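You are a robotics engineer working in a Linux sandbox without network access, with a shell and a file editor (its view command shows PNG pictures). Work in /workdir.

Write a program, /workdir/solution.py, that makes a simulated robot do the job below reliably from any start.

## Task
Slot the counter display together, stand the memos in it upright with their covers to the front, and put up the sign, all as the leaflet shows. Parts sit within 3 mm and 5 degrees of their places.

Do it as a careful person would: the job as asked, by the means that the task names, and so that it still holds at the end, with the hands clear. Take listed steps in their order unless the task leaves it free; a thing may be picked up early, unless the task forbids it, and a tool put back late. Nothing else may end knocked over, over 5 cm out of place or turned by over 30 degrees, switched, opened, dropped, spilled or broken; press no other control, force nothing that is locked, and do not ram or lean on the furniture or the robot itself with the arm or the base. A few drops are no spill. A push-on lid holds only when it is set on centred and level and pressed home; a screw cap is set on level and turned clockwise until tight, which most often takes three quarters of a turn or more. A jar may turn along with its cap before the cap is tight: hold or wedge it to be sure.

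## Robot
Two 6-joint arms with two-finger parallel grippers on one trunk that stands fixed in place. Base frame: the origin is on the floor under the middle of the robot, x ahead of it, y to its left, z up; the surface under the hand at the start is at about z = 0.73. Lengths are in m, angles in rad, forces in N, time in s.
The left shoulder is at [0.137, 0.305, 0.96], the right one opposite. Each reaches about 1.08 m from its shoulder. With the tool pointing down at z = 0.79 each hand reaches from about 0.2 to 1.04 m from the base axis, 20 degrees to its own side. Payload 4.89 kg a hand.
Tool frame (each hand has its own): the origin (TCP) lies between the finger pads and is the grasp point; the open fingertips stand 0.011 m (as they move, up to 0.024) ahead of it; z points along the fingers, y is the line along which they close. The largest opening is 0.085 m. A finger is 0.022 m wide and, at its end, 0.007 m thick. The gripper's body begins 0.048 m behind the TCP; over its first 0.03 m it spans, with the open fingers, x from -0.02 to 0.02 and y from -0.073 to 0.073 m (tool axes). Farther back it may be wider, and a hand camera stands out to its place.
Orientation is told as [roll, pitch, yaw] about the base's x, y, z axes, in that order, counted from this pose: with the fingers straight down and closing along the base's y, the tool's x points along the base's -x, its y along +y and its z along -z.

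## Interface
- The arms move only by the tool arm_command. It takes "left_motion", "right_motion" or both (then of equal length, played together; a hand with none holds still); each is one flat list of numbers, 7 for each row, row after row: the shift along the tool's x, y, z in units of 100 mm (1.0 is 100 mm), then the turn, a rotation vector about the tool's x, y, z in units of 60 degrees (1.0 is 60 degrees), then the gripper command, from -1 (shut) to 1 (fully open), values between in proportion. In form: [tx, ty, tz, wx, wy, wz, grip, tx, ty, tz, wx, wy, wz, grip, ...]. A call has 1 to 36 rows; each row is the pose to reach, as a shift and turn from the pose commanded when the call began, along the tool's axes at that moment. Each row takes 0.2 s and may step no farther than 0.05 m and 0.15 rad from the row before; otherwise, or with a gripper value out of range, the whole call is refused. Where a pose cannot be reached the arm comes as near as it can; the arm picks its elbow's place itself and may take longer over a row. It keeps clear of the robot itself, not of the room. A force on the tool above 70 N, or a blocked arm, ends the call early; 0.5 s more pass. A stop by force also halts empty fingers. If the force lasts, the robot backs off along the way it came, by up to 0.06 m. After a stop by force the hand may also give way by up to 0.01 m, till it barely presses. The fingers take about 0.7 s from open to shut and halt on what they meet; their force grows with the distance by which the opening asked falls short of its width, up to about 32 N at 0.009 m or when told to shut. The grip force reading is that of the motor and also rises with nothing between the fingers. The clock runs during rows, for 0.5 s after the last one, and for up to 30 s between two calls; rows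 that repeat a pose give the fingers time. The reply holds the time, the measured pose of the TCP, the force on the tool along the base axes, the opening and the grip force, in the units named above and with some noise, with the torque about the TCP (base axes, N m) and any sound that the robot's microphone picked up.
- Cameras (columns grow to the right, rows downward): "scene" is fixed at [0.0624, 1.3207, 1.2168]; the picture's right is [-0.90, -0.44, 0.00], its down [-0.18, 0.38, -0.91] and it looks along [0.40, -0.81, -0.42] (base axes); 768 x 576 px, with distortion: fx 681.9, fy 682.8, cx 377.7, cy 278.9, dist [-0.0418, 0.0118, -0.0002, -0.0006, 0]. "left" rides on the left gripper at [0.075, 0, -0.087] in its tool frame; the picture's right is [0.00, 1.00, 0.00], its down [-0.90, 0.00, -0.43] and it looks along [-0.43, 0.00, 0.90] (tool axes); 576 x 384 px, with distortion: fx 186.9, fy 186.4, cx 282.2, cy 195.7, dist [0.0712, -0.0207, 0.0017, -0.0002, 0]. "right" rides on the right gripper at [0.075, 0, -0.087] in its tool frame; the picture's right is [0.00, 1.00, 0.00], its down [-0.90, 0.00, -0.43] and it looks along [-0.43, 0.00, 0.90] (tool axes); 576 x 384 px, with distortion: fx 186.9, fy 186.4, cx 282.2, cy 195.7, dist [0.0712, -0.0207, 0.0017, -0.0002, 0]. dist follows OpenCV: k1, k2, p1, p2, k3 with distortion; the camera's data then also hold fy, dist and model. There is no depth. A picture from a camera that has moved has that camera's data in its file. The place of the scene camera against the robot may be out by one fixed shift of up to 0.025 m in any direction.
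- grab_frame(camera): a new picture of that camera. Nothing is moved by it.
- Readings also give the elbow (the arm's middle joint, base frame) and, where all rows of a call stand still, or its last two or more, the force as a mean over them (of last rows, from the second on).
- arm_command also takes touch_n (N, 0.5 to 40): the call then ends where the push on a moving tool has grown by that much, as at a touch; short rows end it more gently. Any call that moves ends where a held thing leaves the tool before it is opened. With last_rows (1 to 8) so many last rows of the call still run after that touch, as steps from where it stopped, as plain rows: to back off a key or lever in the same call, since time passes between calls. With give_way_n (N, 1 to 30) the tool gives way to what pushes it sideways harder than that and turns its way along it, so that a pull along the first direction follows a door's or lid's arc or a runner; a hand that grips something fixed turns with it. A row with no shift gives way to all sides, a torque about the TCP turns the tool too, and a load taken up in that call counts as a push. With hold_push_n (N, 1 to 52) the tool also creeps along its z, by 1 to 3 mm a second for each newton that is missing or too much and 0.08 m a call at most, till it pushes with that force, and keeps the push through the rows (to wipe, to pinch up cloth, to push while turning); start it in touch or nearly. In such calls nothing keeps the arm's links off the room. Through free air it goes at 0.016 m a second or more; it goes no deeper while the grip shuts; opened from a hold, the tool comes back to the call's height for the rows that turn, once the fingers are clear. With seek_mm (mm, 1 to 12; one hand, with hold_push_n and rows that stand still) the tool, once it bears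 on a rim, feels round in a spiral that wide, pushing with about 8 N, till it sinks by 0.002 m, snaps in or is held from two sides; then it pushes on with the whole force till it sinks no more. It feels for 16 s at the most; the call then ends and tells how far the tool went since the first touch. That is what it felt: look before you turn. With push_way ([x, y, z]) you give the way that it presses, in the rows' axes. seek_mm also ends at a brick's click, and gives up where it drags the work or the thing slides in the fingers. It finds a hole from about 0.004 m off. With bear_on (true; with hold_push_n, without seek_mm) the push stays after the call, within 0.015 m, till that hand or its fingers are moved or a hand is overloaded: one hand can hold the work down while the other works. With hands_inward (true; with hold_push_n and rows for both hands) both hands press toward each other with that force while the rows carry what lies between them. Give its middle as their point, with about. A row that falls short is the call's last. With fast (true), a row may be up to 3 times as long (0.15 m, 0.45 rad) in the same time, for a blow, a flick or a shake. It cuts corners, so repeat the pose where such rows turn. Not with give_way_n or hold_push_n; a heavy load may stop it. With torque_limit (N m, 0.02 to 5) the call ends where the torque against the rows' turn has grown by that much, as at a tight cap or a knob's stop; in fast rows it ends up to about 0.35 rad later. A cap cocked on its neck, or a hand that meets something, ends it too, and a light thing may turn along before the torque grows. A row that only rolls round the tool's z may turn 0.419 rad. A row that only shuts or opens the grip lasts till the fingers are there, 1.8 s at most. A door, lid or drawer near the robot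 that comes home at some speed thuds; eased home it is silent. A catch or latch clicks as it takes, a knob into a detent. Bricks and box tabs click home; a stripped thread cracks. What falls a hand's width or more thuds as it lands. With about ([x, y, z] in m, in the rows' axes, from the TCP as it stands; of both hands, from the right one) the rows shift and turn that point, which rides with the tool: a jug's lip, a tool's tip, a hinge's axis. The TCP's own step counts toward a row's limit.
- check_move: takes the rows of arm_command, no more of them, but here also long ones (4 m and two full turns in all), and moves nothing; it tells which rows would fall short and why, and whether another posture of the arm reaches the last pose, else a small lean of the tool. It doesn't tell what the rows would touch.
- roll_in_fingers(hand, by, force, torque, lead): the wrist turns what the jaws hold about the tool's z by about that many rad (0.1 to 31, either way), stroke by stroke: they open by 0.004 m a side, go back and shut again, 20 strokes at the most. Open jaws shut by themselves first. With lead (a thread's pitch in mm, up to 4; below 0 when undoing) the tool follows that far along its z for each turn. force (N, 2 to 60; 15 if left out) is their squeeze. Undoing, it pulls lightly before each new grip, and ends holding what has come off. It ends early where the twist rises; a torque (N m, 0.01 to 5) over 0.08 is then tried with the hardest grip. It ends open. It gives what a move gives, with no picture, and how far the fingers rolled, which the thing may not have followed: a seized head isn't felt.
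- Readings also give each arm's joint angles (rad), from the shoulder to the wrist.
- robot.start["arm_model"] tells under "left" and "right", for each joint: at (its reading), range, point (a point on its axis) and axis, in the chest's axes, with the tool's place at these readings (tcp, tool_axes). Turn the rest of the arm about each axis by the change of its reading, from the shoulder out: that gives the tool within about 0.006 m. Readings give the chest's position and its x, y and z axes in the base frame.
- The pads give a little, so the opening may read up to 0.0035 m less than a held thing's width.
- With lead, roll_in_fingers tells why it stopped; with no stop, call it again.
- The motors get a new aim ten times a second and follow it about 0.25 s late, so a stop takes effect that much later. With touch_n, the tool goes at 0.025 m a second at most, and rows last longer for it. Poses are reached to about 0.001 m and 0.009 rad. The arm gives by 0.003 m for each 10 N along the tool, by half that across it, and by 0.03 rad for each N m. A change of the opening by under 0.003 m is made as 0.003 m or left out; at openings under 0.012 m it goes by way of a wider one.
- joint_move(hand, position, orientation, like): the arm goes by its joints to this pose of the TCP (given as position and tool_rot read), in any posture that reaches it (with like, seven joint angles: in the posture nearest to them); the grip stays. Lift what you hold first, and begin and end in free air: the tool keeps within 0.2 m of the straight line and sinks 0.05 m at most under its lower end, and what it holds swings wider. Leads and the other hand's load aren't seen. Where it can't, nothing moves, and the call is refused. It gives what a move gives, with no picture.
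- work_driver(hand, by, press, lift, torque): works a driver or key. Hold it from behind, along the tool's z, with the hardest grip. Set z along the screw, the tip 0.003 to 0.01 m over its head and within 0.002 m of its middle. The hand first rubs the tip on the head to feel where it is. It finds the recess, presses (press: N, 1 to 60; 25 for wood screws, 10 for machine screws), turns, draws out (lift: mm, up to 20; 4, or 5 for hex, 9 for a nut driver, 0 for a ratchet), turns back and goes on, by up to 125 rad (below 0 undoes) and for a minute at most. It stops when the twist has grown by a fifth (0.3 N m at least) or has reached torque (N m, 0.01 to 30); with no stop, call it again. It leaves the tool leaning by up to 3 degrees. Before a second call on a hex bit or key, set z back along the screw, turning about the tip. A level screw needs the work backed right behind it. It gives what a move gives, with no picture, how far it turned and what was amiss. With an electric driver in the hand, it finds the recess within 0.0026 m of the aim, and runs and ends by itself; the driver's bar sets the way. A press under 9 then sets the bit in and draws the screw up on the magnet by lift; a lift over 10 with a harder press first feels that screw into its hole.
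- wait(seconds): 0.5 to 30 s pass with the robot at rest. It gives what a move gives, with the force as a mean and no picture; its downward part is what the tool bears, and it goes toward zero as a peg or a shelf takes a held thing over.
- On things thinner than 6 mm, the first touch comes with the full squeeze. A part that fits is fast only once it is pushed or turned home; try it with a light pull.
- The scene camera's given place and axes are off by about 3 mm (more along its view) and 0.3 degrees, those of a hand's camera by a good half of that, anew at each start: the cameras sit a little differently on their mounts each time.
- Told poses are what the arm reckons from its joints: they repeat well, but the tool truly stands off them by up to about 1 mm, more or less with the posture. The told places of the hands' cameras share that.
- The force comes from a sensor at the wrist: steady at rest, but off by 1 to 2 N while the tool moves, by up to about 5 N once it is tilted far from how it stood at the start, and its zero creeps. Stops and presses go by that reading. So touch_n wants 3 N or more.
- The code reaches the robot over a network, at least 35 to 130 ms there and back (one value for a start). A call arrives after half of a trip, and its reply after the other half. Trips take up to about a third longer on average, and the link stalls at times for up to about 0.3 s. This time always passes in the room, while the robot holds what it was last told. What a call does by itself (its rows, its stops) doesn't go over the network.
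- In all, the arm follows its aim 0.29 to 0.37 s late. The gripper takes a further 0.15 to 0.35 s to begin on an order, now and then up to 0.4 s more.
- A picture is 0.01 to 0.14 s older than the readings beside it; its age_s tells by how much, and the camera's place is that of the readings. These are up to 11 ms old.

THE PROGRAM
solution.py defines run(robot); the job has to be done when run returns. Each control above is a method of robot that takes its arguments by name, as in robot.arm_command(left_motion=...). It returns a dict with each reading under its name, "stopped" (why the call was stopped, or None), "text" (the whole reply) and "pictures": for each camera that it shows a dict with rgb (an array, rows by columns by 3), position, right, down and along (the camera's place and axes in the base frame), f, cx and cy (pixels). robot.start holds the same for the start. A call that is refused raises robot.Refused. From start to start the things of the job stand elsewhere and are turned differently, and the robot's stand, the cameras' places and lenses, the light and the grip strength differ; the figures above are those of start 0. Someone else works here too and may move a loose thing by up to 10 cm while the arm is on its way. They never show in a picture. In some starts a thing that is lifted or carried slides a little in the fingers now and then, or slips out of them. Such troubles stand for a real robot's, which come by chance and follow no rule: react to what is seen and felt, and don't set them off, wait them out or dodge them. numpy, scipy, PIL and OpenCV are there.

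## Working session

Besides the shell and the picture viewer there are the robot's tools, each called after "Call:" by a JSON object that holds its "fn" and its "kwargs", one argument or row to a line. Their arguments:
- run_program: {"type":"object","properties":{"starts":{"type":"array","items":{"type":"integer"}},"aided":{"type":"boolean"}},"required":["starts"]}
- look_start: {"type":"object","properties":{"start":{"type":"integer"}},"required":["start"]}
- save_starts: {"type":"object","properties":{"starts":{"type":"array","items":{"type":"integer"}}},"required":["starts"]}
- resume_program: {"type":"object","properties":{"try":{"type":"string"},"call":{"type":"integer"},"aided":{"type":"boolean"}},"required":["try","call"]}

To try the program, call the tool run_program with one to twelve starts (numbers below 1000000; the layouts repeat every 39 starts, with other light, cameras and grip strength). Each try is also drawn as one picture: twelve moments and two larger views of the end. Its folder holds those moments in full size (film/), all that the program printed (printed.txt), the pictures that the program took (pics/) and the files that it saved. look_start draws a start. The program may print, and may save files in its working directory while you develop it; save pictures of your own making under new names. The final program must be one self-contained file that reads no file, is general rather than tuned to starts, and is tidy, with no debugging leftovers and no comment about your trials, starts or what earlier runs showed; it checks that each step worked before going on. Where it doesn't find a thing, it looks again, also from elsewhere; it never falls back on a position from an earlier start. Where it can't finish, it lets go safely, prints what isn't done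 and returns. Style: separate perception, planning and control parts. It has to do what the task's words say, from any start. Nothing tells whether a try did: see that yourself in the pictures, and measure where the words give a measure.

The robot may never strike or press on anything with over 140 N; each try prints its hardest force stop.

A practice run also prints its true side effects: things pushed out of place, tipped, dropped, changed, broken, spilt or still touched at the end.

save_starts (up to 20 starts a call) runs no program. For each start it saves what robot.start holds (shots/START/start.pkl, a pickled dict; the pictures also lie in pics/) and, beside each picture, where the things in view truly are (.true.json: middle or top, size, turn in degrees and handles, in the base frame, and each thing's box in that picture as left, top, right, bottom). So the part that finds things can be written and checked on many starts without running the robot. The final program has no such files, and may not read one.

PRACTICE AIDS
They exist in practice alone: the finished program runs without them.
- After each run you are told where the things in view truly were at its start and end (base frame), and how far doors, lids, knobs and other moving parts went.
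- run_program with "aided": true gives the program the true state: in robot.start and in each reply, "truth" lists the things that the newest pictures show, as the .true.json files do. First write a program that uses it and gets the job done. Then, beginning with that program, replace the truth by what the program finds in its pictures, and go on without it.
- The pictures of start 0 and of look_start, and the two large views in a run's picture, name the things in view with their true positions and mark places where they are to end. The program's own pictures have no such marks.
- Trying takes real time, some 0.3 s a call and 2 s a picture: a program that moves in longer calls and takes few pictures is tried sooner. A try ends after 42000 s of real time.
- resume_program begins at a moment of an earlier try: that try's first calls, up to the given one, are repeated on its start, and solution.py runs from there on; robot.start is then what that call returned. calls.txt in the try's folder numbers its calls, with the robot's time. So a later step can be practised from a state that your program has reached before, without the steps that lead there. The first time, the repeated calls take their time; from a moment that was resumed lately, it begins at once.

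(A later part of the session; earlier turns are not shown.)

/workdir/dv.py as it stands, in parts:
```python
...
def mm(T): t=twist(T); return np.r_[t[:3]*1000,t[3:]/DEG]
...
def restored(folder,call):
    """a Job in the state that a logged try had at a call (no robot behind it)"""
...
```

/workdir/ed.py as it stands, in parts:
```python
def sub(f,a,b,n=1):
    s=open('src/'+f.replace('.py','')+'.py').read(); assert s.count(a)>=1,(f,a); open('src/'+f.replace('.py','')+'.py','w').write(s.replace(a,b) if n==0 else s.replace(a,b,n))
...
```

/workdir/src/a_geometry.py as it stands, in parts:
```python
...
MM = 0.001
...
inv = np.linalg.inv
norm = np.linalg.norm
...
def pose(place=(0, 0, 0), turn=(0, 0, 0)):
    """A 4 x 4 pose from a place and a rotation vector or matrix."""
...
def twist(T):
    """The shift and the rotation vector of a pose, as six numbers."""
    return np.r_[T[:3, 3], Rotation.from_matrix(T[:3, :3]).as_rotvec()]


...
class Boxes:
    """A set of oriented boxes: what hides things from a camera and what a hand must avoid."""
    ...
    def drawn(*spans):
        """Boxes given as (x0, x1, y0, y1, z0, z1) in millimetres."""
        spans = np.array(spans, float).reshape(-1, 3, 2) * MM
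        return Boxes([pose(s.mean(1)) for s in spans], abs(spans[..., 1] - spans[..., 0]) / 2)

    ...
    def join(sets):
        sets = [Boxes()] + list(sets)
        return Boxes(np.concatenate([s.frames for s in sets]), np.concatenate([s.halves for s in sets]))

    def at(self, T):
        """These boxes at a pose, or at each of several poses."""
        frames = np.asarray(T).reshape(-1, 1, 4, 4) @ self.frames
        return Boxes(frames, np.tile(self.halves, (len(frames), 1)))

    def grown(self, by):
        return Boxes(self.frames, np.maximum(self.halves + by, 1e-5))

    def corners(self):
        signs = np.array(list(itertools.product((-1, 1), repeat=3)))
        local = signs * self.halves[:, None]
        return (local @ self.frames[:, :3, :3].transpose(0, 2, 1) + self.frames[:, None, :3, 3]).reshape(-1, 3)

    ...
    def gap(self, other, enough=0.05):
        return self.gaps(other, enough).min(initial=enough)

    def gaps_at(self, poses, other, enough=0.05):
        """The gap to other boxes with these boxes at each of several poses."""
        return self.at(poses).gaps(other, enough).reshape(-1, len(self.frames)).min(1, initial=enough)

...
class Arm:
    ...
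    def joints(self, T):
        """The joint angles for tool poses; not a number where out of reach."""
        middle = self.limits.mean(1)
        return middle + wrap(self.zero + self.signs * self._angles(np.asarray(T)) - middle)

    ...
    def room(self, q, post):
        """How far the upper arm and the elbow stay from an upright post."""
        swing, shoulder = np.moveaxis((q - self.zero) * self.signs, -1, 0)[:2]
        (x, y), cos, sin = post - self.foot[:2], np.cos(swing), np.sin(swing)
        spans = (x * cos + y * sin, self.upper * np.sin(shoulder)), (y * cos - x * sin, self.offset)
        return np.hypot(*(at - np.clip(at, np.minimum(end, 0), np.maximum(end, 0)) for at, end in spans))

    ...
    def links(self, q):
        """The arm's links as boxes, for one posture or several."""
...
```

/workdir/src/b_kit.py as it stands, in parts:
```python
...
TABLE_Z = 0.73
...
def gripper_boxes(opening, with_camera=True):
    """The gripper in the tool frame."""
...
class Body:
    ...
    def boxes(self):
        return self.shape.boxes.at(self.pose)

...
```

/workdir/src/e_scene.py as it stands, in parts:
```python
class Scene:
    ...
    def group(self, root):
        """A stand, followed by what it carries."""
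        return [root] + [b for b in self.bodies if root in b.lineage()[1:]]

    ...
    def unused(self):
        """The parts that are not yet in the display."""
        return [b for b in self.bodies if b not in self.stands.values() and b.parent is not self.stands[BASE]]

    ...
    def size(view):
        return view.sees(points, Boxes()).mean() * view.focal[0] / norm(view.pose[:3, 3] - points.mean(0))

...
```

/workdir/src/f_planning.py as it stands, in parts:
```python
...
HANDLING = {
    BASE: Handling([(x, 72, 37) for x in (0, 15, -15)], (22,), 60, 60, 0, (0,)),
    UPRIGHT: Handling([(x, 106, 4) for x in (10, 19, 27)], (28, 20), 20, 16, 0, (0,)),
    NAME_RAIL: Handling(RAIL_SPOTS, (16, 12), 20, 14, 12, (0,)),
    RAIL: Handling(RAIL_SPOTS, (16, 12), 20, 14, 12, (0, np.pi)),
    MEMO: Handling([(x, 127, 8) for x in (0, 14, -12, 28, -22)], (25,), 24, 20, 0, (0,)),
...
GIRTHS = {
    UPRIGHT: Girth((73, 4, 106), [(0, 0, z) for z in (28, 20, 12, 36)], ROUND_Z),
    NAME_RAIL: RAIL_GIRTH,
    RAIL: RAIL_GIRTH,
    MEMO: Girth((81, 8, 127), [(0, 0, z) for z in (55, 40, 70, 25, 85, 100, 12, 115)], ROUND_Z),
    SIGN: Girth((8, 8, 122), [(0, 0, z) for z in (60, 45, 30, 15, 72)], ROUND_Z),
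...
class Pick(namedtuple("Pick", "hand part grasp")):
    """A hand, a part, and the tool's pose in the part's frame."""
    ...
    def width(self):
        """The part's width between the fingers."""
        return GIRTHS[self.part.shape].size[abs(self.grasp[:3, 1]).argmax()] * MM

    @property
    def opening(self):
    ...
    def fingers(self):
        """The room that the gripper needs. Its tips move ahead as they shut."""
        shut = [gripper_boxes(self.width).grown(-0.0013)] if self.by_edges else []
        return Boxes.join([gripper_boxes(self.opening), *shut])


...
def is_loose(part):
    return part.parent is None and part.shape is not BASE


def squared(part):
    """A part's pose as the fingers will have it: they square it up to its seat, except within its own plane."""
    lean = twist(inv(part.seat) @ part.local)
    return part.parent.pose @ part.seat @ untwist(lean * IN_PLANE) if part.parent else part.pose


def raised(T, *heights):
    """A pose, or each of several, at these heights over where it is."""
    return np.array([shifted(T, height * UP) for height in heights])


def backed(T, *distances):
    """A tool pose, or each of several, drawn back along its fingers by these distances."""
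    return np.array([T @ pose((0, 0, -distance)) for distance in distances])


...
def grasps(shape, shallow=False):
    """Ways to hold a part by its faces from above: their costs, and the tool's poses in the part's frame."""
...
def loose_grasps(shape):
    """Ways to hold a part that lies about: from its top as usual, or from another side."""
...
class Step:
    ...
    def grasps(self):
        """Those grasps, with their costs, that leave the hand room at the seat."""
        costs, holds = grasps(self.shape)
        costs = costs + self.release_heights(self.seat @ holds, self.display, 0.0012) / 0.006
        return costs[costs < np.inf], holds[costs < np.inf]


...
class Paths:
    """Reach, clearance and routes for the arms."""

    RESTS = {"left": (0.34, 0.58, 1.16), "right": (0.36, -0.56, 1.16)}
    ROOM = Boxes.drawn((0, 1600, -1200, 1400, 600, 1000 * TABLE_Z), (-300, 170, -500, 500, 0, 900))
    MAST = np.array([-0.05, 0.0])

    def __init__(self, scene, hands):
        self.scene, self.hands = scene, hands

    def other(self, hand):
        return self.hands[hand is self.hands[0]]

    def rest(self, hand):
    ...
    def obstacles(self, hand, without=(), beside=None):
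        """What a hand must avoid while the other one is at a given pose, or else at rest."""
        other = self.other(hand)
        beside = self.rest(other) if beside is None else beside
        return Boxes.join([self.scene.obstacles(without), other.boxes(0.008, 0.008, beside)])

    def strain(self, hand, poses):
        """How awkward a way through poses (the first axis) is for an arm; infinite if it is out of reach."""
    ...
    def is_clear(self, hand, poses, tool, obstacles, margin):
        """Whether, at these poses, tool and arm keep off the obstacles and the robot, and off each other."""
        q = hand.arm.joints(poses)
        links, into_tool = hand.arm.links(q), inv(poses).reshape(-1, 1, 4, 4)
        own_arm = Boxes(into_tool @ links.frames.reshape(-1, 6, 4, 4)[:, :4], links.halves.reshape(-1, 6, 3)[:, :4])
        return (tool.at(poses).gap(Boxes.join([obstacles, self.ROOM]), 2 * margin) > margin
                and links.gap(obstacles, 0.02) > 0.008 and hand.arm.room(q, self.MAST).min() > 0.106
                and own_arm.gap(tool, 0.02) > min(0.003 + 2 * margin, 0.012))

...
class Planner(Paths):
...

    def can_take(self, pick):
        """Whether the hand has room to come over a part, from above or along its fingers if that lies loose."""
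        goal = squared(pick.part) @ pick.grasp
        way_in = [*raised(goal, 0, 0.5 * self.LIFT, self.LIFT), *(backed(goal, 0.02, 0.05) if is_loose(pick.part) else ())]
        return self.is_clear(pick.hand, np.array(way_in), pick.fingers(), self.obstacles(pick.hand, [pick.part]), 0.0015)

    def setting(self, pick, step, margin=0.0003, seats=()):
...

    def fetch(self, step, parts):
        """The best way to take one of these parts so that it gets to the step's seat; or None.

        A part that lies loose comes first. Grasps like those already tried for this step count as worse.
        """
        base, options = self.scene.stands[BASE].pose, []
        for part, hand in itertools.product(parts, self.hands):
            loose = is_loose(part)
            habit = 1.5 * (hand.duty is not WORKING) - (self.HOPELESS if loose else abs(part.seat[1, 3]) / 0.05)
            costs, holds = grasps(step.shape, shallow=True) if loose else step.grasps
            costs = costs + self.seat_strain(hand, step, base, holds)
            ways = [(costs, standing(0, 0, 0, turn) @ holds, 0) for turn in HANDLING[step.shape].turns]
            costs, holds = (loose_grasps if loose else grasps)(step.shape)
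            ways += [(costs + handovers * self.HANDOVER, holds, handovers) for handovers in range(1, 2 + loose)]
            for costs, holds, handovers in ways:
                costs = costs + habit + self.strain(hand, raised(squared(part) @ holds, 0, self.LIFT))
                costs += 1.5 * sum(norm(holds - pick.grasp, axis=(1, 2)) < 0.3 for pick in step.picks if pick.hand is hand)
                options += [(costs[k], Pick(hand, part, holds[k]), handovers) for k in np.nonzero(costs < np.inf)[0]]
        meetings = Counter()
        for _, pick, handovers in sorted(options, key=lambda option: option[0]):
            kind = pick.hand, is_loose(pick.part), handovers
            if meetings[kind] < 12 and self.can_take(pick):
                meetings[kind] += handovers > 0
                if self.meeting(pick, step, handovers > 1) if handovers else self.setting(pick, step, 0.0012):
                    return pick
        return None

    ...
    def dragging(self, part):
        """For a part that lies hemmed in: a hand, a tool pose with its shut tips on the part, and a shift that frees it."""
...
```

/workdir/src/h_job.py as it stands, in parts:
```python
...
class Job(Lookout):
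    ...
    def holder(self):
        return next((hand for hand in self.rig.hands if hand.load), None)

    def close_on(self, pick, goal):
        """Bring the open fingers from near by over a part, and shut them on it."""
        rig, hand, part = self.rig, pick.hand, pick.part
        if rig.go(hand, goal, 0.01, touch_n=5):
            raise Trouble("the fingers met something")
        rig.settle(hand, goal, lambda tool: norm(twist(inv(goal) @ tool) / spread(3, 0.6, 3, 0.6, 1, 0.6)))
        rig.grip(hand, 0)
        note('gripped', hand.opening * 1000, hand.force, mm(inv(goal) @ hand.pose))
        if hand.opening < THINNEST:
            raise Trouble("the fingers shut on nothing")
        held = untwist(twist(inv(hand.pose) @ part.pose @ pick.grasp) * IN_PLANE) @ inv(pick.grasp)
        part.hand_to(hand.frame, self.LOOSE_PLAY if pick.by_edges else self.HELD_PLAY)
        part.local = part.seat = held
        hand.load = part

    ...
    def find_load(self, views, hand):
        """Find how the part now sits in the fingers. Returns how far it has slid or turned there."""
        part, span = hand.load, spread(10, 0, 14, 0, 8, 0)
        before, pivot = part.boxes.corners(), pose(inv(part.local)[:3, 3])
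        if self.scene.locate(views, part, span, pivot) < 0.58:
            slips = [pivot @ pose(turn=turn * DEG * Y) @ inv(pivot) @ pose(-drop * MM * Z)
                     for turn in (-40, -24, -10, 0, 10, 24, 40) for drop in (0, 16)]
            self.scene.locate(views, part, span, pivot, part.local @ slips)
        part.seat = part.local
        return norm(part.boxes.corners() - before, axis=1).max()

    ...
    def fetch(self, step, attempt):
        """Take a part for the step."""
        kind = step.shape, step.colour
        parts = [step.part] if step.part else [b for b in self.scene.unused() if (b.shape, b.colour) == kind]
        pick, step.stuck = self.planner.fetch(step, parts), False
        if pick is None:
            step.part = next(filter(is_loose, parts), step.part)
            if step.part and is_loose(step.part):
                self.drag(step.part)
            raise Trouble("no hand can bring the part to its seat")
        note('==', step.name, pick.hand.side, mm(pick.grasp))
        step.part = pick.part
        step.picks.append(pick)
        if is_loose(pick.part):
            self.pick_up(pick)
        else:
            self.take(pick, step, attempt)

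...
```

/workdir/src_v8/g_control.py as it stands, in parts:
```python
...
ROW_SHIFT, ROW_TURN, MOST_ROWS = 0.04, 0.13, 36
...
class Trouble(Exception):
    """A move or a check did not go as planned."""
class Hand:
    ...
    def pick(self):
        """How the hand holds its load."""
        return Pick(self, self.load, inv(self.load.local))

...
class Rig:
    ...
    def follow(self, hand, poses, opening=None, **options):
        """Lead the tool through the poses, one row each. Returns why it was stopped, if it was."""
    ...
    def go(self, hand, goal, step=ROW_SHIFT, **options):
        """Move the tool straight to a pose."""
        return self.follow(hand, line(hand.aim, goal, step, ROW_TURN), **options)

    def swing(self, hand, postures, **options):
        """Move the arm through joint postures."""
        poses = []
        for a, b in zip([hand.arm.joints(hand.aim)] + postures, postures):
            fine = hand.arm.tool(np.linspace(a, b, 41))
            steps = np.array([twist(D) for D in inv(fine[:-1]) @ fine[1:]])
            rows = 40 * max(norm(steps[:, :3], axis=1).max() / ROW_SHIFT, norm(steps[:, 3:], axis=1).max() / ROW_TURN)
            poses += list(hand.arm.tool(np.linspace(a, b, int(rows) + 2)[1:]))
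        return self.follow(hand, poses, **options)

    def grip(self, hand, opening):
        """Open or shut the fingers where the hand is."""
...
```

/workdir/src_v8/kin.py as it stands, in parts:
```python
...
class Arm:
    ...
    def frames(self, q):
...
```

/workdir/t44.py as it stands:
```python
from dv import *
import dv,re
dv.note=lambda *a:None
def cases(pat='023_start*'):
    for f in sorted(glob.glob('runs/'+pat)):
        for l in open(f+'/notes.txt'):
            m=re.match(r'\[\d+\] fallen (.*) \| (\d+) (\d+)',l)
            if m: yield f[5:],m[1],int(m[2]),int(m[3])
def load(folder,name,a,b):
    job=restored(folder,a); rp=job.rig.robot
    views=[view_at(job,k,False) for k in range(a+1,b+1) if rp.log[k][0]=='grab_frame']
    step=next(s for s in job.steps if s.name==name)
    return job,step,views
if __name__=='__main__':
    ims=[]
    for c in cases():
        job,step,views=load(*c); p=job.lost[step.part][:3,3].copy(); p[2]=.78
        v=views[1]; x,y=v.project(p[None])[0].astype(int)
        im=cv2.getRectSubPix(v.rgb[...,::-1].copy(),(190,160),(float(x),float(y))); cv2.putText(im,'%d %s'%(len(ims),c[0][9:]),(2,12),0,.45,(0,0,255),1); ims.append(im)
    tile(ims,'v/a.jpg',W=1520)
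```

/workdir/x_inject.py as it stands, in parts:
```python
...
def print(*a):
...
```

View /workdir/v/a.jpg

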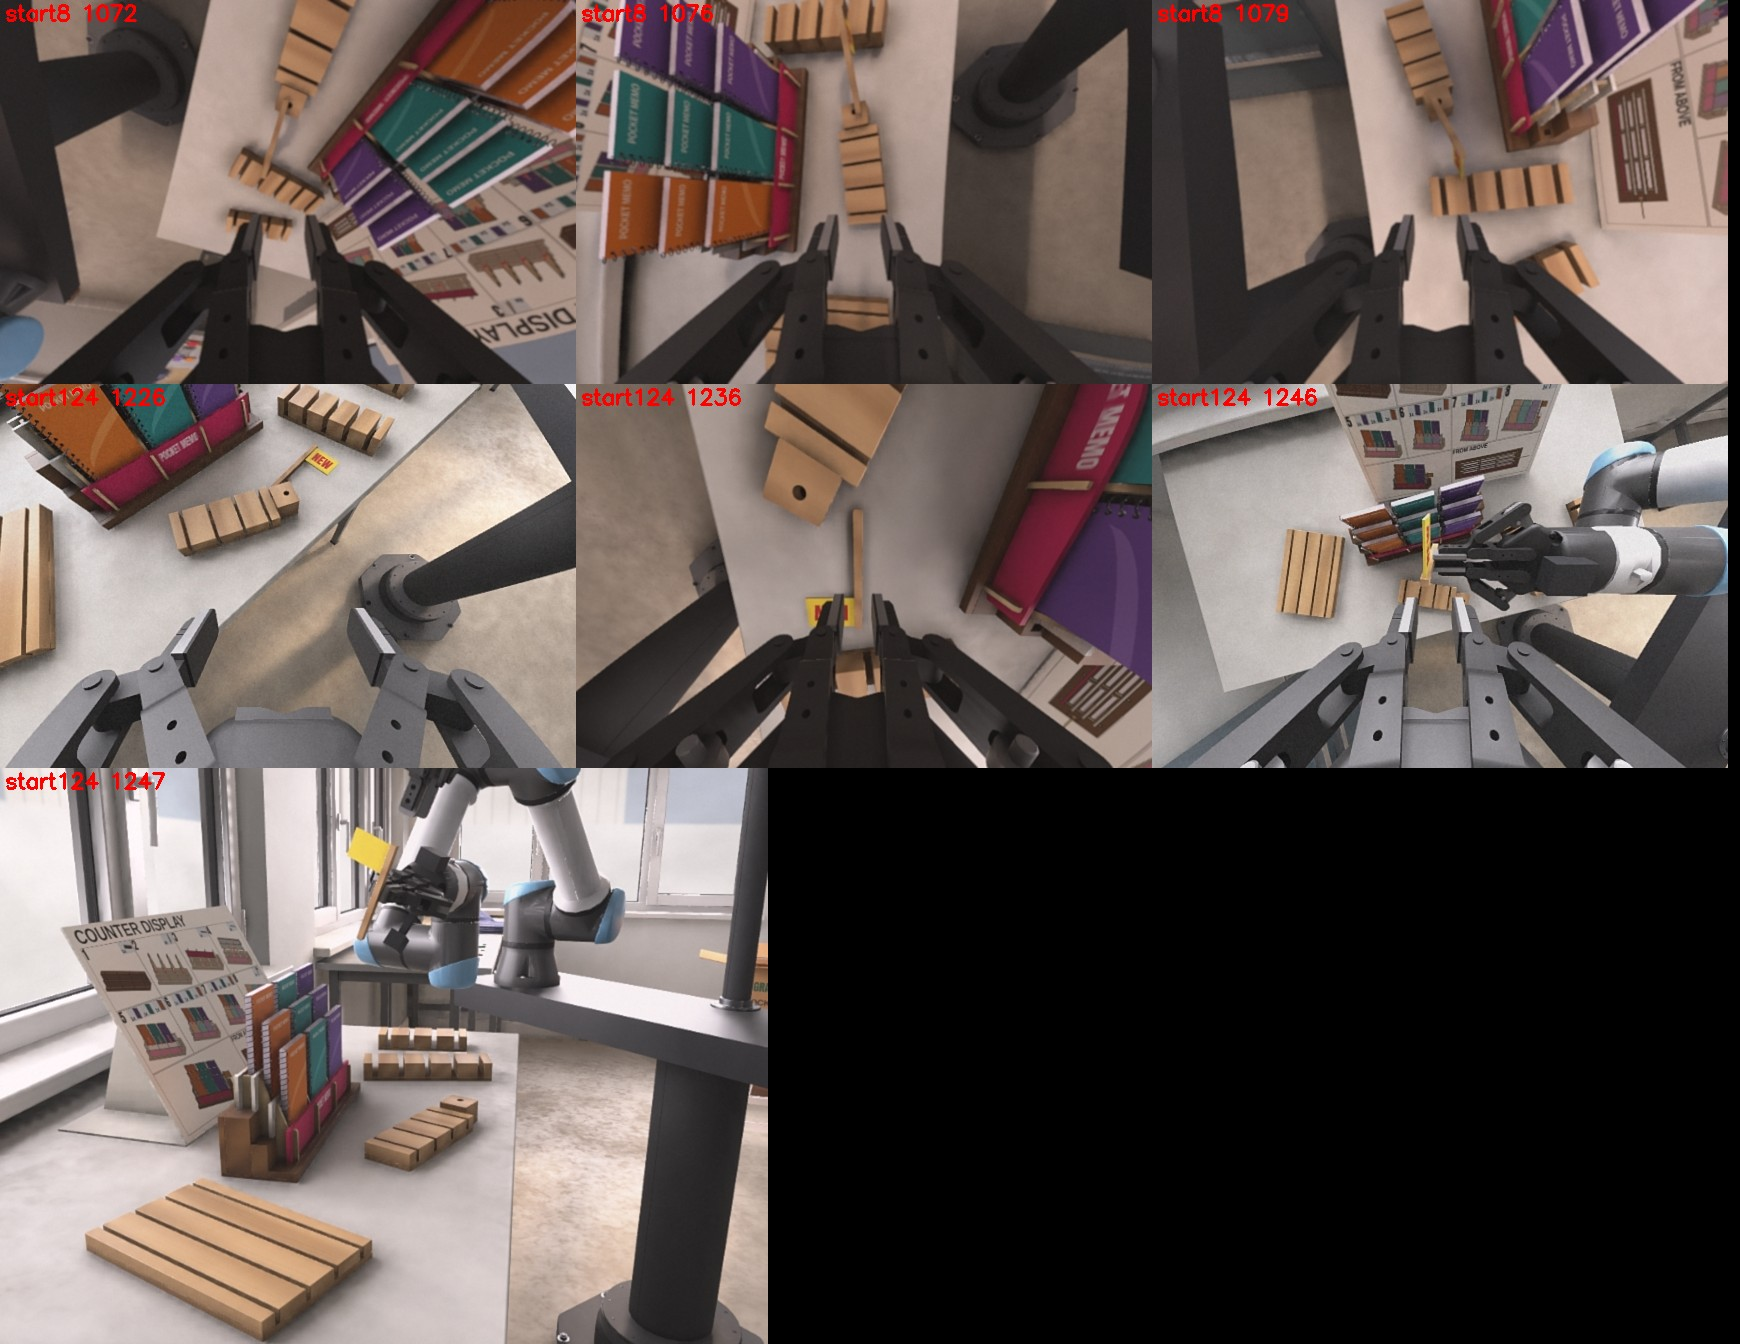

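```bash
cd /workdir && export OMP_NUM_THREADS=1; cp -r src src_v9; cat ed.py; cat > e_tmp.py <<'E'
from ed import *
sub('f_planning','''        """The part's width between the fingers."""
        return GIRTHS[self.part.shape].size[abs(self.grasp[:3, 1]).argmax()] * MM
''','''        """The part's width between the fingers."""
        shape = self.part.shape
        return (GIRTHS[shape].size[abs(self.grasp[:3, 1]).argmax()] if self.by_edges else HANDLING[shape].spots[0][2]) * MM
''')
sub('f_planning','''        """The room that the gripper needs. Its tips move ahead as they shut."""
        shut = [gripper_boxes(self.width).grown(-0.0013)] if self.by_edges else []
        return Boxes.join([gripper_boxes(self.opening), *shut])
''','''        """The room that the gripper needs, open and shut."""
        return Boxes.join([gripper_boxes(self.opening), gripper_boxes(self.width).grown(-0.0013)])
''')
sub('f_planning','''    ROOM = Boxes.drawn((0, 1600, -1200, 1400, 600, 1000 * TABLE_Z), (-300, 170, -500, 500, 0, 900))
''','''    TABLE = Boxes.drawn((0, 1600, -1200, 1400, 600, 1000 * TABLE_Z))
    ROOM = Boxes.join([TABLE, Boxes.drawn((-300, 170, -500, 500, 0, 900))])
''')
sub('f_planning','''                and links.gap(obstacles, 0.02) > 0.008 and hand.arm.room(q, self.MAST).min() > 0.106
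''','''                and links.gap(Boxes.join([obstacles, self.TABLE]), 0.02) > 0.008
                and hand.arm.room(q, self.MAST).min() > 0.106
''')
sub('g_control','''    def swing(self, hand, postures, **options):
        """Move the arm through joint postures."""
''','''    def swing(self, hand, postures):
        """Move the arm through joint postures. If it is stopped, it goes back a little along the way it came."""
''')
sub('g_control','''        return self.follow(hand, poses, **options)

    def grip''','''        stopped = self.follow(hand, poses)
        if stopped:
            reached = np.argmin([norm(twist(inv(hand.pose) @ T) / ([ROW_SHIFT] * 3 + [ROW_TURN] * 3)) for T in poses])
            for T in poses[:reached][:-5:-1]:
                self.go(hand, T)
        return stopped

    def grip''')
sub('h_job','''            raise Trouble("the fingers shut on nothing")
''','''            raise Trouble("the fingers shut on nothing")
        if hand.opening > pick.width + 0.003:
            raise Trouble("the fingers shut on more than the part")
''')
sub('h_job','''        before, pivot = part.boxes.corners(), pose(inv(part.local)[:3, 3])
''','''        before, pivot = part.boxes.corners(), inv(part.local) if hand.pick().by_edges else pose(inv(part.local)[:3, 3])
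''')
E
python3 e_tmp.py; cat > t55.py <<'E'
from dv import *
job=restored('024_start13',104); h=job.rig.hands[1]; P=job.planner
q=h.arm.joints(h.pose); L=h.arm.links(q); print('table',L.gap(P.TABLE,.1),'things',L.gap(job.scene.obstacles([job.holder().load]),.1))
print(L.frames[:,:3,3]*1000, L.halves*1000)
for b in job.scene.stands.values(): print(b.shape.name, mm(b.pose), [round(L.gap(x.boxes,.2),3) for x in job.scene.group(b)])
E
python3 t55.py; sed -n '/class Arm/,$p' src/a_geometry.py
```

```text
def sub(f,a,b,n=1):
    s=open('src/'+f.replace('.py','')+'.py').read(); assert s.count(a)>=1,(f,a); open('src/'+f.replace('.py','')+'.py','w').write(s.replace(a,b) if n==0 else s.replace(a,b,n))
def cut(f,a,b,new):
    s=open('src/'+f.replace('.py','')+'.py').read(); i=s.index(a); j=s.index(b,i) if b else len(s); open('src/'+f.replace('.py','')+'.py','w').write(s[:i]+new+s[j:])
table 0.003359834226464131 things 0.0578457453796099
[[ 273.27 -314.16 1040.01]
 [ 459.09 -407.52 1120.02]
 [ 559.77 -489.09  958.44]
 [ 678.82 -437.93  796.85]
 [ 638.44 -364.7   796.81]
 [ 590.31 -347.35  823.76]] [[ 62.    62.   274.5 ]
 [ 60.    60.   127.  ]
 [ 45.    45.   240.99]
 [ 45.    45.   112.  ]
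 [ 45.    45.    95.03]
 [ 42.    42.    71.  ]]
rail rack [1017.15  304.58  730.     -0.      0.    -53.61] [np.float64(0.2), np.float64(0.2), np.float64(0.2), np.float64(0.2), np.float64(0.2)]
long memo rack [ 564.34  -10.95  730.      0.      0.   -152.24] [np.float64(0.195), np.float64(0.2), np.float64(0.2), np.float64(0.2), np.float64(0.2), np.float64(0.171)]
short memo rack [ 480.37 -165.17  730.     -0.      0.   -121.38] [np.float64(0.072), np.float64(0.175), np.float64(0.14), np.float64(0.099), np.float64(0.058)]
upright rack [688.67 208.41 730.     0.     0.   -64.12] [np.float64(0.2), np.float64(0.2), np.float64(0.2), np.float64(0.2), np.float64(0.2)]
base [ 827.1    63.11  730.     -0.      0.   -123.29] [np.float64(0.2)]
leaflet [ 927.4   -29.95  730.      0.     -0.   -134.59] [np.float64(0.138)]
class Arm:
    """Closed-form kinematics of one arm, in the posture that it has at the start."""

    JOINTS = [0, 1, 3, 4, 5, 6]
    LINK_HALVES = np.array([0.062, 0.06, 0.045, 0.045, 0.045, 0.042])

    def __init__(self, model, chest):
        point = np.array(model["point"])[self.JOINTS] + chest
        axis = unit(np.array(model["axis"])[self.JOINTS])
        tool = pose(np.array(model["tcp"]) + chest, np.array(model["tool_axes"]).T)
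        side, along = axis[1], tool[:3, 2]
        self.limits = np.array(model["range"])[self.JOINTS]
        self.foot = point[0]
        self.hand = (tool[:3, 3] - point[4]) @ along
        wrist = tool[:3, 3] - self.hand * along
        self.upper, self.fore, self.link = (
            norm(np.cross(v, side)) for v in (point[2] - point[1], point[3] - point[2], wrist - point[3]))
        self.offset = (wrist - self.foot) @ side
        ways = [UP, side, side, side, np.cross(along, side), along]
        self.signs = np.sign([a @ w for a, w in zip(axis, ways)])
        self.zero = np.array(model["at"])[self.JOINTS] - self.signs * self._angles(tool)

    def _angles(self, T):
        along = T[..., :3, 2]
        wrist = T[..., :3, 3] - self.hand * along - self.foot
        with np.errstate(invalid="ignore"):
            swing = (np.arctan2(wrist[..., 1], wrist[..., 0])
                     - np.arcsin(self.offset / norm(wrist[..., :2], axis=-1)))
            ahead = np.stack([np.cos(swing), np.sin(swing), 0 * swing], -1)
            side = np.cross(UP, ahead)
            link = unit(np.cross(along, side))
            end = wrist - self.link * link
            r, h = (end * ahead).sum(-1), end[..., 2]
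            stretch = (r * r + h * h - self.upper ** 2 - self.fore ** 2) / (2 * self.upper * self.fore)
            elbow = np.arccos(np.where(stretch < 1.01, np.minimum(stretch, 1), np.nan))
        shoulder = np.arctan2(r, h) - np.arctan2(self.fore * np.sin(elbow), self.upper + self.fore * np.cos(elbow))
        pitch = np.arctan2((link * ahead).sum(-1), link[..., 2]) - shoulder - elbow
        lean = np.arctan2((along * side).sum(-1), (along * np.cross(side, link)).sum(-1))
        x = T[..., :3, 0]
        roll = np.arctan2(-(x * np.cross(along, link)).sum(-1), -(x * link).sum(-1))
        return np.stack([swing, shoulder, elbow, pitch, lean, roll], -1)

    def joints(self, T):
        """The joint angles for tool poses; not a number where out of reach."""
        middle = self.limits.mean(1)
        return middle + wrap(self.zero + self.signs * self._angles(np.asarray(T)) - middle)

    def lean(self, q):
        """How far the tool leans out of the arm's plane. The wrist is singular at a right angle."""
        return q[..., 4] - self.zero[4]

    def room(self, q, post):
        """How far the upper arm and the elbow stay from an upright post."""
        swing, shoulder = np.moveaxis((q - self.zero) * self.signs, -1, 0)[:2]
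        (x, y), cos, sin = post - self.foot[:2], np.cos(swing), np.sin(swing)
        spans = (x * cos + y * sin, self.upper * np.sin(shoulder)), (y * cos - x * sin, self.offset)
        return np.hypot(*(at - np.clip(at, np.minimum(end, 0), np.maximum(end, 0)) for at, end in spans))

    def _chain(self, q):
        swing, shoulder, elbow, pitch, lean, roll = np.moveaxis((q - self.zero) * self.signs, -1, 0)[..., None]
        ahead = np.concatenate([np.cos(swing), np.sin(swing), 0 * swing], -1)
        side = np.cross(UP, ahead)
        upper, fore, link = (np.sin(a) * ahead + np.cos(a) * UP
                             for a in (shoulder, shoulder + elbow, shoulder + elbow + pitch))
        along = np.cos(lean) * np.cross(side, link) + np.sin(lean) * side
        x = -np.cos(roll) * link - np.sin(roll) * np.cross(along, link)
        bend = self.foot + self.upper * upper
        end = bend + self.fore * fore
        across = self.offset * side
        wrist = end + across + self.link * link
        return (self.foot + across, bend + across, bend, end, end + across, wrist), x, along

    def tool(self, q):
        """The tool poses for joint angles."""
        chain, x, along = self._chain(q)
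        T = np.zeros(q.shape[:-1] + (4, 4))
        T[..., :3, :] = np.stack([x, np.cross(along, x), along, chain[-1] + self.hand * along], -1)
        T[..., 3, 3] = 1
        return T

    def links(self, q):
        """The arm's links as boxes, for one posture or several."""
        chain, _, along = self._chain(q)
        points = np.stack(chain + (chain[-1] + 0.1 * along,), -2)
        starts, ends = points[..., :-1, :], points[..., 1:, :]
        beyond = unit(ends - starts) * self.LINK_HALVES[:, None]
        return Boxes.bars(starts - beyond, ends + beyond * [[1], [1], [1], [1], [1], [0]],
                          np.array([0.01, 0.02, 1.0]), np.c_[self.LINK_HALVES, self.LINK_HALVES])
```

```bash
cd /workdir && export OMP_NUM_THREADS=1; python3 - <<'E'
from ed import *
sub('f_planning','Boxes.join([obstacles, self.TABLE]), 0.02)','Boxes.join([obstacles, self.TABLE.grown(0.025)]), 0.02)')
E
cat > t56.py <<'E'
from dv import *
import time
for a in sys.argv[1:]:
    f,k=a.split(':'); job=restored('024_start'+f,int(k)); P=job.planner; step=next(s for s in job.steps if not s.done)
    kind=step.shape,step.colour
    parts=[b for b in job.scene.unused() if (b.shape,b.colour)==kind]
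    print('==',a,step.name,[(is_loose(p),mm(p.pose).round()) for p in parts])
    for part in parts:
        if not is_loose(part): 
            print('  racked', P.fetch(step,[part]) is not None); continue
        costs,holds=loose_grasps(part.shape); things=job.scene.obstacles([part])
        print('  gaps',[(b.shape.name,round(part.boxes.gap(b.boxes,.05)*1000,1)) for b in job.scene.bodies if b is not part and part.boxes.gap(b.boxes,.05)<.03],'low',part.boxes.corners()[:,2].min())
        res=[]
        for h in job.rig.hands:
            st=P.strain(h,raised(part.pose@holds,0,P.LIFT))
            for k in np.nonzero(st<np.inf)[0]:
                pk=Pick(h,part,holds[k]); T=part.pose@holds[k]
                g=pk.fingers().at(T).gap(things,.01); t=pk.fingers().at(T).gap(P.TABLE,.01)
                res.append((min(g,t),g,t,h.side,mm(holds[k]).round(),pk.by_edges))
        res.sort(key=lambda r:-r[0])
        for r in res[:5]: print('   ',round(r[1]*1000,1),round(r[2]*1000,1),r[3:])
        t=time.time(); pk=P.fetch(step,[part]); print('  fetch',pk and (pk.hand.side,mm(pk.grasp)),time.time()-t); 
        if not pk: d=P.dragging(part); print('  drag',d and (d[0].side,mm(d[1]),d[2]))
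E
grep -n STATE runs/024_start23/notes.txt | tail -9 | head -2; grep -n STATE runs/024_start6/notes.txt | tail -9 | head -2; grep -n STATE runs/024_start1/notes.txt | tail -10|head -4; python3 t56.py 23:218 6:314 1:543
```

```text
132:[174] STATE 
172:[217] STATE 
163:[270] STATE 
203:[313] STATE 
280:[443] STATE 
293:[460] STATE 
344:[543] STATE 
349:[550] STATE 
== 23:218 upright 4 [(True, array([530., 404., 746.,  88.,  20., -13.]))]
  gaps [('memo', np.float64(28.5)), ('memo', np.float64(30.0)), ('upright rack', np.float64(0.2)), ('upright', np.float64(19.1)), ('upright', np.float64(24.8)), ('sign', np.float64(22.0)), ('base', np.float64(10.2))] low 0.7305315548548779
    -10.2 -9.8 ('left', array([-51.,   0.,  44., 156.,   0.,  90.]), np.False_)
    -10.2 -9.8 ('left', array([-51.,   0.,  44.,   0., 120.,   0.]), np.False_)
    -10.2 -9.8 ('right', array([-51.,   0.,  44., 156.,   0.,  90.]), np.False_)
    -10.2 -9.8 ('right', array([-51.,   0.,  44.,   0., 120.,   0.]), np.False_)
    -9.3 -12.6 ('left', array([-43.,   0.,  40., 156.,   0.,  90.]), np.False_)
  fetch None 9.468997240066528
  drag None
== 6:314 upright 4 [(True, array([670., 234., 732., -71.,  50., -58.]))]
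  gaps [('upright rack', np.float64(1.0)), ('upright', np.float64(5.5)), ('base', np.float64(-0.0))] low 0.7298427705283971
    -0.2 3.3 ('left', array([  0., -18.,  -4., -35., -35., -85.]), np.True_)
    -0.2 3.3 ('right', array([  0., -18.,  -4., -35., -35., -85.]), np.True_)
    -0.8 2.7 ('left', array([  0., -18.,  -4., -35., -35., -85.]), np.True_)
    -0.8 2.7 ('right', array([  0., -18.,  -4., -35., -35., -85.]), np.True_)
    -1.5 2.1 ('left', array([  0., -17.,  -3., -35., -35., -85.]), np.True_)
  fetch None 3.377795934677124
  drag None
== 1:543 rail 2 [(False, array([981., 248., 736.,  -4.,   2., -50.])), (True, array([952., 221., 751., -64.,  30., -44.]))]
  racked False
  gaps [('rail rack', np.float64(-0.1)), ('rail', np.float64(1.6))] low 0.7487269936359945
    -4.6 10.0 ('left', array([-149.,  -23.,   20.,  -85.,   35.,  -35.]), np.True_)
    -4.6 10.0 ('left', array([-149.,  -23.,   20.,   42.,  101.,  101.]), np.True_)
    -4.6 10.0 ('left', array([-149.,  -23.,   20.,  -85.,   35.,  -35.]), np.True_)
    -4.6 10.0 ('left', array([-149.,  -23.,   20.,   42.,  101.,  101.]), np.True_)
    -4.6 10.0 ('left', array([-148.,  -22.,   20.,  -85.,   35.,  -35.]), np.True_)
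  fetch None 3.2849059104919434
  drag ('left', array([953.14, 247.65, 783.38,  76.21, 163.07,   0.  ]), array([-0.02, -0.  ,  0.  ]))
```

```bash
cd /workdir && export OMP_NUM_THREADS=1; sed -n '/^class Boxes/,/^class Arm/p' src/a_geometry.py
```

```text
class Boxes:
    """A set of oriented boxes: what hides things from a camera and what a hand must avoid."""

    def __init__(self, frames=(), halves=()):
        self.frames = np.array(frames, float).reshape(-1, 4, 4)
        self.halves = np.array(halves, float).reshape(-1, 3)

    @staticmethod
    def drawn(*spans):
        """Boxes given as (x0, x1, y0, y1, z0, z1) in millimetres."""
        spans = np.array(spans, float).reshape(-1, 3, 2) * MM
        return Boxes([pose(s.mean(1)) for s in spans], abs(spans[..., 1] - spans[..., 0]) / 2)

    @staticmethod
    def bars(starts, ends, across, halves):
        """Boxes that run from point to point, with the given half widths."""
        along = unit(ends - starts)
        side = unit(np.cross(along, across))
        frames = np.zeros(along.shape[:-1] + (4, 4))
        frames[..., :3, :] = np.stack([np.cross(side, along), side, along, (starts + ends) / 2], -1)
        frames[..., 3, 3] = 1
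        length = norm(ends - starts, axis=-1)[..., None] / 2
        return Boxes(frames, np.concatenate([np.broadcast_to(halves, length.shape[:-1] + (2,)), length], -1))

    @staticmethod
    def join(sets):
        sets = [Boxes()] + list(sets)
        return Boxes(np.concatenate([s.frames for s in sets]), np.concatenate([s.halves for s in sets]))

    def at(self, T):
        """These boxes at a pose, or at each of several poses."""
        frames = np.asarray(T).reshape(-1, 1, 4, 4) @ self.frames
        return Boxes(frames, np.tile(self.halves, (len(frames), 1)))

    def grown(self, by):
        return Boxes(self.frames, np.maximum(self.halves + by, 1e-5))

    def corners(self):
        signs = np.array(list(itertools.product((-1, 1), repeat=3)))
        local = signs * self.halves[:, None]
        return (local @ self.frames[:, :3, :3].transpose(0, 2, 1) + self.frames[:, None, :3, 3]).reshape(-1, 3)

    def gaps(self, other, enough=0.05):
        """Each box's least distance to other boxes (below zero where they overlap), up to enough."""
        span, other_span = ((abs(b.frames[:, :3, :3]) @ b.halves[..., None])[..., 0] for b in (self, other))
        near = np.ones((len(span), len(other_span)), bool)
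        for k in range(3):
            near &= abs(other.frames[:, k, 3] - self.frames[:, k, 3, None]) < span[:, k, None] + other_span[:, k] + enough
        least, pairs = np.full(len(span), float(enough)), np.argwhere(near)
        for first in range(0, len(pairs), 20000):
            i, j = pairs[first:first + 20000].T
            np.minimum.at(least, i, self._apart(self.frames[i], self.halves[i], other.frames[j], other.halves[j]))
        return least

    @staticmethod
    def _apart(frames, halves, other_frames, other_halves):
        """For pairs of boxes, the widest gap along any of the axes that may separate them."""
        a, b = frames[:, :3, :3].transpose(0, 2, 1), other_frames[:, :3, :3].transpose(0, 2, 1)
        crossed = np.cross(a[:, :, None], b[:, None]).reshape(-1, 9, 3)
        crossed = np.where(norm(crossed, axis=-1, keepdims=True) > 1e-3, unit(crossed), a[:, :1])
        axes = np.concatenate([a, b, crossed], 1)
        reach = (abs(axes @ frames[:, :3, :3]) @ halves[..., None]
                 + abs(axes @ other_frames[:, :3, :3]) @ other_halves[..., None])
        return (abs(axes @ (other_frames[:, :3, 3:] - frames[:, :3, 3:])) - reach).max(1)[:, 0]

    def gap(self, other, enough=0.05):
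        return self.gaps(other, enough).min(initial=enough)

    def gaps_at(self, poses, other, enough=0.05):
        """The gap to other boxes with these boxes at each of several poses."""
        return self.at(poses).gaps(other, enough).reshape(-1, len(self.frames)).min(1, initial=enough)

    def hide(self, eye, points):
        """Which points are hidden from the eye by one of the boxes."""
        hidden = np.zeros(len(points), bool)
        rays = points - eye
        length = norm(rays, axis=1)
        for T, half in zip(self.frames, self.halves):
            middle = T[:3, 3] - eye
            ahead = rays @ middle / length
            near = np.nonzero((middle @ middle - ahead ** 2 < half @ half) & ~hidden)[0]
            if len(near):
                origin, way = -middle @ T[:3, :3], rays[near] @ T[:3, :3] + 1e-12
                a, b = (-half - origin) / way, (half - origin) / way
                enter, leave = np.minimum(a, b).max(1), np.maximum(a, b).min(1)
                hidden[near] = (enter < leave) & (enter < 1) & (leave > 0)
        return hidden


def resting(boxes, T, floor):
    """A pose of some boxes, raised or lowered until their lowest corner is at the floor's height."""
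    return shifted(T, (floor - boxes.at(T).corners()[:, 2].min()) * UP)


class Arm:
```

```bash
cd /workdir && export OMP_NUM_THREADS=1; cat > e_tmp.py <<'E'
from ed import *
sub('f_planning','''    def can_take(self, pick):
''','''    def can_take(self, pick, graze=0.0):
''')
sub('f_planning','''        return self.is_clear(pick.hand, np.array(way_in), pick.fingers(), self.obstacles(pick.hand, [pick.part]), 0.0015)
''','''        obstacles = self.obstacles(pick.hand, [pick.part]).grown(-graze)
        return self.is_clear(pick.hand, np.array(way_in), pick.fingers(), obstacles, 0.0015)
''')
sub('f_planning','''    def fetch(self, step, parts):
        """The best way to take one of these parts so that it gets to the step's seat; or None.
''','''    def fetch(self, step, parts, graze=0.0):
        """The best way to take one of these parts, grazing others by so much, so that it gets to its seat; or None.
''')
sub('f_planning','''            if meetings[kind] < 12 and self.can_take(pick):''','''            if meetings[kind] < 12 and self.can_take(pick, graze):''')
sub('h_job','''        pick, step.stuck = self.planner.fetch(step, parts), False
''','''        pick, step.stuck = self.planner.fetch(step, parts) or self.planner.fetch(step, parts, 0.003), False
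''')
E
python3 e_tmp.py; cat > t57.py <<'E'
from dv import *
import time
for a in sys.argv[1:]:
    f,k=a.split(':'); job=restored('024_start'+f,int(k)); P=job.planner; step=next(s for s in job.steps if not s.done)
    kind=step.shape,step.colour
    if step.part in job.lost: print('still lost'); continue
    parts=[b for b in job.scene.unused() if (b.shape,b.colour)==kind]
    for g in (0,.003):
        t=time.time(); pk=P.fetch(step,parts,g); print(a,g,'fetch',pk and (pk.hand.side,is_loose(pk.part),mm(pk.grasp)),time.time()-t)
E
python3 t57.py 23:218 6:314 1:543; cat t53.py; cat t52.py
```

```text
23:218 0 fetch None 9.365909814834595
23:218 0.003 fetch None 9.21224308013916
6:314 0 fetch None 3.5714826583862305
6:314 0.003 fetch None 3.6101040840148926
1:543 0 fetch None 8.01150894165039
1:543 0.003 fetch None 7.5791099071502686
from t44 import *
import time
C=list(cases())
def prep(n):
    job,step,views=load(*C[n]); part=step.part; sc=job.scene; st=part.origin[0]; dv.note=lambda *a:None
    sc.track(views,st); part.parent=None; part.seat=part.local=pickle.load(open('v/f%d.pkl'%n,'rb'))[0][3]; sc.bodies.append(part); return job,step,part
if __name__=='__main__':
  for n in map(int,sys.argv[1:]):
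    job,step,part=prep(n); sc=job.scene; P=job.planner; t=time.time()
    costs,holds=loose_grasps(part.shape); tools=part.pose@holds
    print(n,part.shape.name,len(holds),end=' ')
    for h in ():
        ok=np.nonzero(P.strain(h,raised(tools,0,.036))<np.inf)[0]
        print(h.side,len(ok),sum(P.can_take(Pick(h,part,holds[k])) for k in ok),end=' ')
    pick=P.fetch(step,[part])
    if pick is None: d=P.dragging(part); print('NONE %.0fs'%(time.time()-t),d and (d[0].side,mm(inv(part.pose)@d[1])[:3],d[2]@part.pose[:3,:3]*1000),flush=True); continue
    g=part.pose@pick.grasp
    tip=carry(pick.grasp,[0,0,finger_tip(pick.width)*MM])*1000
    print('|',pick.hand.side,'edges' if pick.by_edges else 'faces','tip',tip.round(1),'down %.2f'%-g[2,2],'direct' if job.planner.setting(pick,step) else ('handover' if P.meeting(pick,step,False) else ('relay',mm(P.meeting(pick,step)[1].grasp).round())),'%.0fs'%(time.time()-t),flush=True)
from t45 import *
C=list(cases())
for n in map(int,sys.argv[1:]):
    job,step,views=load(*C[n]); job.last=C[n][3]-1; part=step.part; sc=job.scene; st=part.origin[0]; dv.note=lambda *a:None
    sc.track(views,st); share=sc.find_fallen(views,part,job.lost[part],(0,st.shape.boxes.corners()[:8,2].max()))
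    print(n,part.shape.name,'%.2f'%share,'z %.2f x %.2f'%(part.pose[2,2],part.pose[:3,0]@job.lost[part][:3,0]),end=' ')
    pickle.dump([(share,0,0,part.local)],open('v/f%d.pkl'%n,'wb'))
    if share<.5: print(); continue
    part.seat=part.local; sc.bodies.append(part); t=time.time()
    pick=job.planner.fetch(step,[part])
    if pick is None: print('NONE %.0fs'%(time.time()-t),flush=True); continue
    g=part.pose@pick.grasp
    tip=carry(pick.grasp,[0,0,finger_tip((CROSSWISE[part.shape].width if pick.by_edges else 4)*MM)*MM])*1000
    print(pick.hand.side,'edges' if pick.by_edges else 'faces','tip',tip.round(1),'down %.2f'%-g[2,2],'direct' if job.planner.setting(pick,step) else 'handover','%.0fs'%(time.time()-t),flush=True)
```

```bash
cd /workdir && export OMP_NUM_THREADS=1; cat > t58.py <<'E'
from dv import *
import time
for a in sys.argv[1:]:
    f,k=a.split(':'); job=restored('024_start'+f,int(k)); P=job.planner; step=next(s for s in job.steps if not s.done)
    kind=step.shape,step.colour
    for part in [b for b in job.scene.unused() if (b.shape,b.colour)==kind]:
        costs,holds=loose_grasps(part.shape) if is_loose(part) else grasps(part.shape,True)
        res=[]
        for h in job.rig.hands:
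            st=P.strain(h,raised(squared(part)@holds,0,P.LIFT)); ob=P.obstacles(h,[part])
            for k in np.nonzero(st<np.inf)[0]:
                pk=Pick(h,part,holds[k]); goal=squared(part)@holds[k]
                way=np.array([*raised(goal, 0, 0.018, .036), *(backed(goal, 0.02, 0.05) if is_loose(part) else ())])
                g=pk.fingers().gaps_at(way,ob,.01); t=pk.fingers().at(goal).gap(P.TABLE,.01)
                if t>.0015: res.append((g.min(),g*1000,t,h.side,mm(holds[k]).round(),pk.by_edges,P.can_take(pk,.003) if g.min()>-.004 else None))
        res.sort(key=lambda r:-r[0]); print(a,is_loose(part),len(res))
        for r in res[:6]: print('   ',r[1],round(r[2]*1000,1),r[3:])
E
python3 t58.py 6:314 1:543
```

```text
6:314 True 398
    [-0.19  7.21 10.   10.   10.  ] 3.3 ('left', array([  0., -18.,  -4., -35., -35., -85.]), np.True_, np.False_)
    [-0.19  7.21 10.   10.   10.  ] 3.3 ('right', array([  0., -18.,  -4., -35., -35., -85.]), np.True_, np.False_)
    [-0.83  6.6  10.   10.   10.  ] 2.7 ('left', array([  0., -18.,  -4., -35., -35., -85.]), np.True_, np.False_)
    [-0.83  6.6  10.   10.   10.  ] 2.7 ('right', array([  0., -18.,  -4., -35., -35., -85.]), np.True_, np.False_)
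    [-1.48  6.   10.   10.   10.  ] 2.1 ('left', array([  0., -17.,  -3., -35., -35., -85.]), np.True_, np.False_)
    [-1.48  6.   10.   10.   10.  ] 2.1 ('right', array([  0., -17.,  -3., -35., -35., -85.]), np.True_, np.False_)
1:543 False 1078
    [ 0.34 10.   10.  ] 10.0 ('left', array([-66.,   0.,  54.,   0., 180.,   0.]), np.False_, np.True_)
    [ 0.34 10.   10.  ] 10.0 ('left', array([-66.,   0.,  54., 180.,  -0.,   0.]), np.False_, np.True_)
    [ 0.34 10.   10.  ] 10.0 ('left', array([-77.,   0.,  54.,   0., 180.,   0.]), np.False_, np.True_)
    [ 0.34 10.   10.  ] 10.0 ('left', array([-77.,   0.,  54., 180.,  -0.,   0.]), np.False_, np.True_)
    [ 0.33 10.   10.  ] 10.0 ('left', array([-88.,   0.,  54.,   0., 180.,   0.]), np.False_, np.True_)
    [ 0.33 10.   10.  ] 10.0 ('left', array([-88.,   0.,  54., 180.,  -0.,   0.]), np.False_, np.True_)
1:543 True 658
    [-4.62  9.55 10.   10.   10.  ] 10.0 ('left', array([-149.,  -23.,   20.,  -85.,   35.,  -35.]), np.True_, None)
    [-4.62  9.55 10.   10.   10.  ] 10.0 ('left', array([-149.,  -23.,   20.,   42.,  101.,  101.]), np.True_, None)
    [-4.62  8.85 10.   10.   10.  ] 10.0 ('left', array([-149.,  -23.,   20.,  -85.,   35.,  -35.]), np.True_, None)
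    [-4.62  8.85 10.   10.   10.  ] 10.0 ('left', array([-149.,  -23.,   20.,   42.,  101.,  101.]), np.True_, None)
    [-4.62  8.15 10.    9.34 10.  ] 10.0 ('left', array([-148.,  -22.,   20.,  -85.,   35.,  -35.]), np.True_, None)
    [-4.62  8.15 10.    9.34 10.  ] 10.0 ('left', array([-148.,  -22.,   20.,   42.,  101.,  101.]), np.True_, None)
```

```bash
cd /workdir && export OMP_NUM_THREADS=1; cat > e_tmp.py <<'E'
from ed import *
sub('f_planning','''    def fetch(self, step, parts, graze=0.0):
        """The best way to take one of these parts, grazing others by so much, so that it gets to its seat; or None.

        A part that lies loose comes first. Grasps like those already tried for this step count as worse.
''','''    def fetch(self, step, parts, tight=False):
        """The best way to take one of these parts so that it gets to the step's seat; or None.

        A part that lies loose comes first. Grasps like those already tried for this step count as worse.
        In a tight spot the fingers may take a shallow hold, and graze what is next to the part.
''')
sub('f_planning','''grasps(step.shape, shallow=True) if loose else step.grasps''','''grasps(step.shape, shallow=True) if loose or tight else step.grasps''')
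sub('f_planning','''            costs, holds = (loose_grasps if loose else grasps)(step.shape)
''','''            costs, holds = loose_grasps(step.shape) if loose else grasps(step.shape, tight)
''')
sub('f_planning','''self.can_take(pick, graze):''','''self.can_take(pick, 0.003 * tight):''')
sub('h_job','''self.planner.fetch(step, parts, 0.003), False''','''self.planner.fetch(step, parts, tight=True), False''')
E
python3 e_tmp.py; sed -i 's/for g in (0,.003)/for g in (False,True)/' t57.py; python3 t57.py 1:543; cat > t59.py <<'E'
from dv import *
job=restored('024_start6',314); P=job.planner; step=next(s for s in job.steps if not s.done)
part=[b for b in job.scene.unused() if is_loose(b)][0]
costs,holds=loose_grasps(part.shape); h=job.rig.hands[0]; ob=P.obstacles(h,[part])
g=np.array([min(Pick(h,part,H).fingers().at(part.pose@H).gap(ob,.01),Pick(h,part,H).fingers().at(part.pose@H).gap(P.TABLE,.01)) for H in holds])
for k in np.argsort(-g)[:6]:
    pk=Pick(h,part,holds[k]); T=part.pose@holds[k]; F=pk.fingers().at(T)
    print(mm(holds[k]),g[k]*1000,P.strain(h,T[None]),[(b.shape.name,round(F.gap(b.boxes)*1000,1),round(F.gap(b.boxes.grown(-.003))*1000,1)) for b in job.scene.bodies if b is not part and F.gap(b.boxes)<.004],P.can_take(pk,.003))
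E
python3 t59.py
```

```text
1:543 False fetch None 7.49816632270813
1:543 True fetch ('left', False, array([-23.93,   0.  ,  53.71, 179.56,  -0.  ,  12.56])) 4.130784511566162
[  0.   -18.48  -4.48 -35.18 -35.18 -84.92] -0.18501963883323785 0.0 [('upright rack', np.float64(-0.2), np.float64(3.7))] False
[  0.   -17.78  -3.78 -35.18 -35.18 -84.92] -0.830010194009842 0.0 [('upright rack', np.float64(-0.8), np.float64(3.1))] False
[  0.   -17.08  -3.08 -35.18 -35.18 -84.92] -1.47500074918637 0.0 [('upright rack', np.float64(-1.5), np.float64(2.5))] False
[  0.   -16.28  -2.28 -35.18 -35.18 -84.92] -2.072222160884915 0.0 [('upright rack', np.float64(-2.1), np.float64(1.7))] False
[  0.   -15.08  -1.08 -35.18 -35.18 -84.92] -2.8376910977717524 0.0 [('upright rack', np.float64(-2.8), np.float64(0.6))] False
[  0.   -13.58   0.42 -35.18 -35.18 -84.92] -3.7945272688802363 0.0 [('upright rack', np.float64(-3.8), np.float64(-0.8))] False
```

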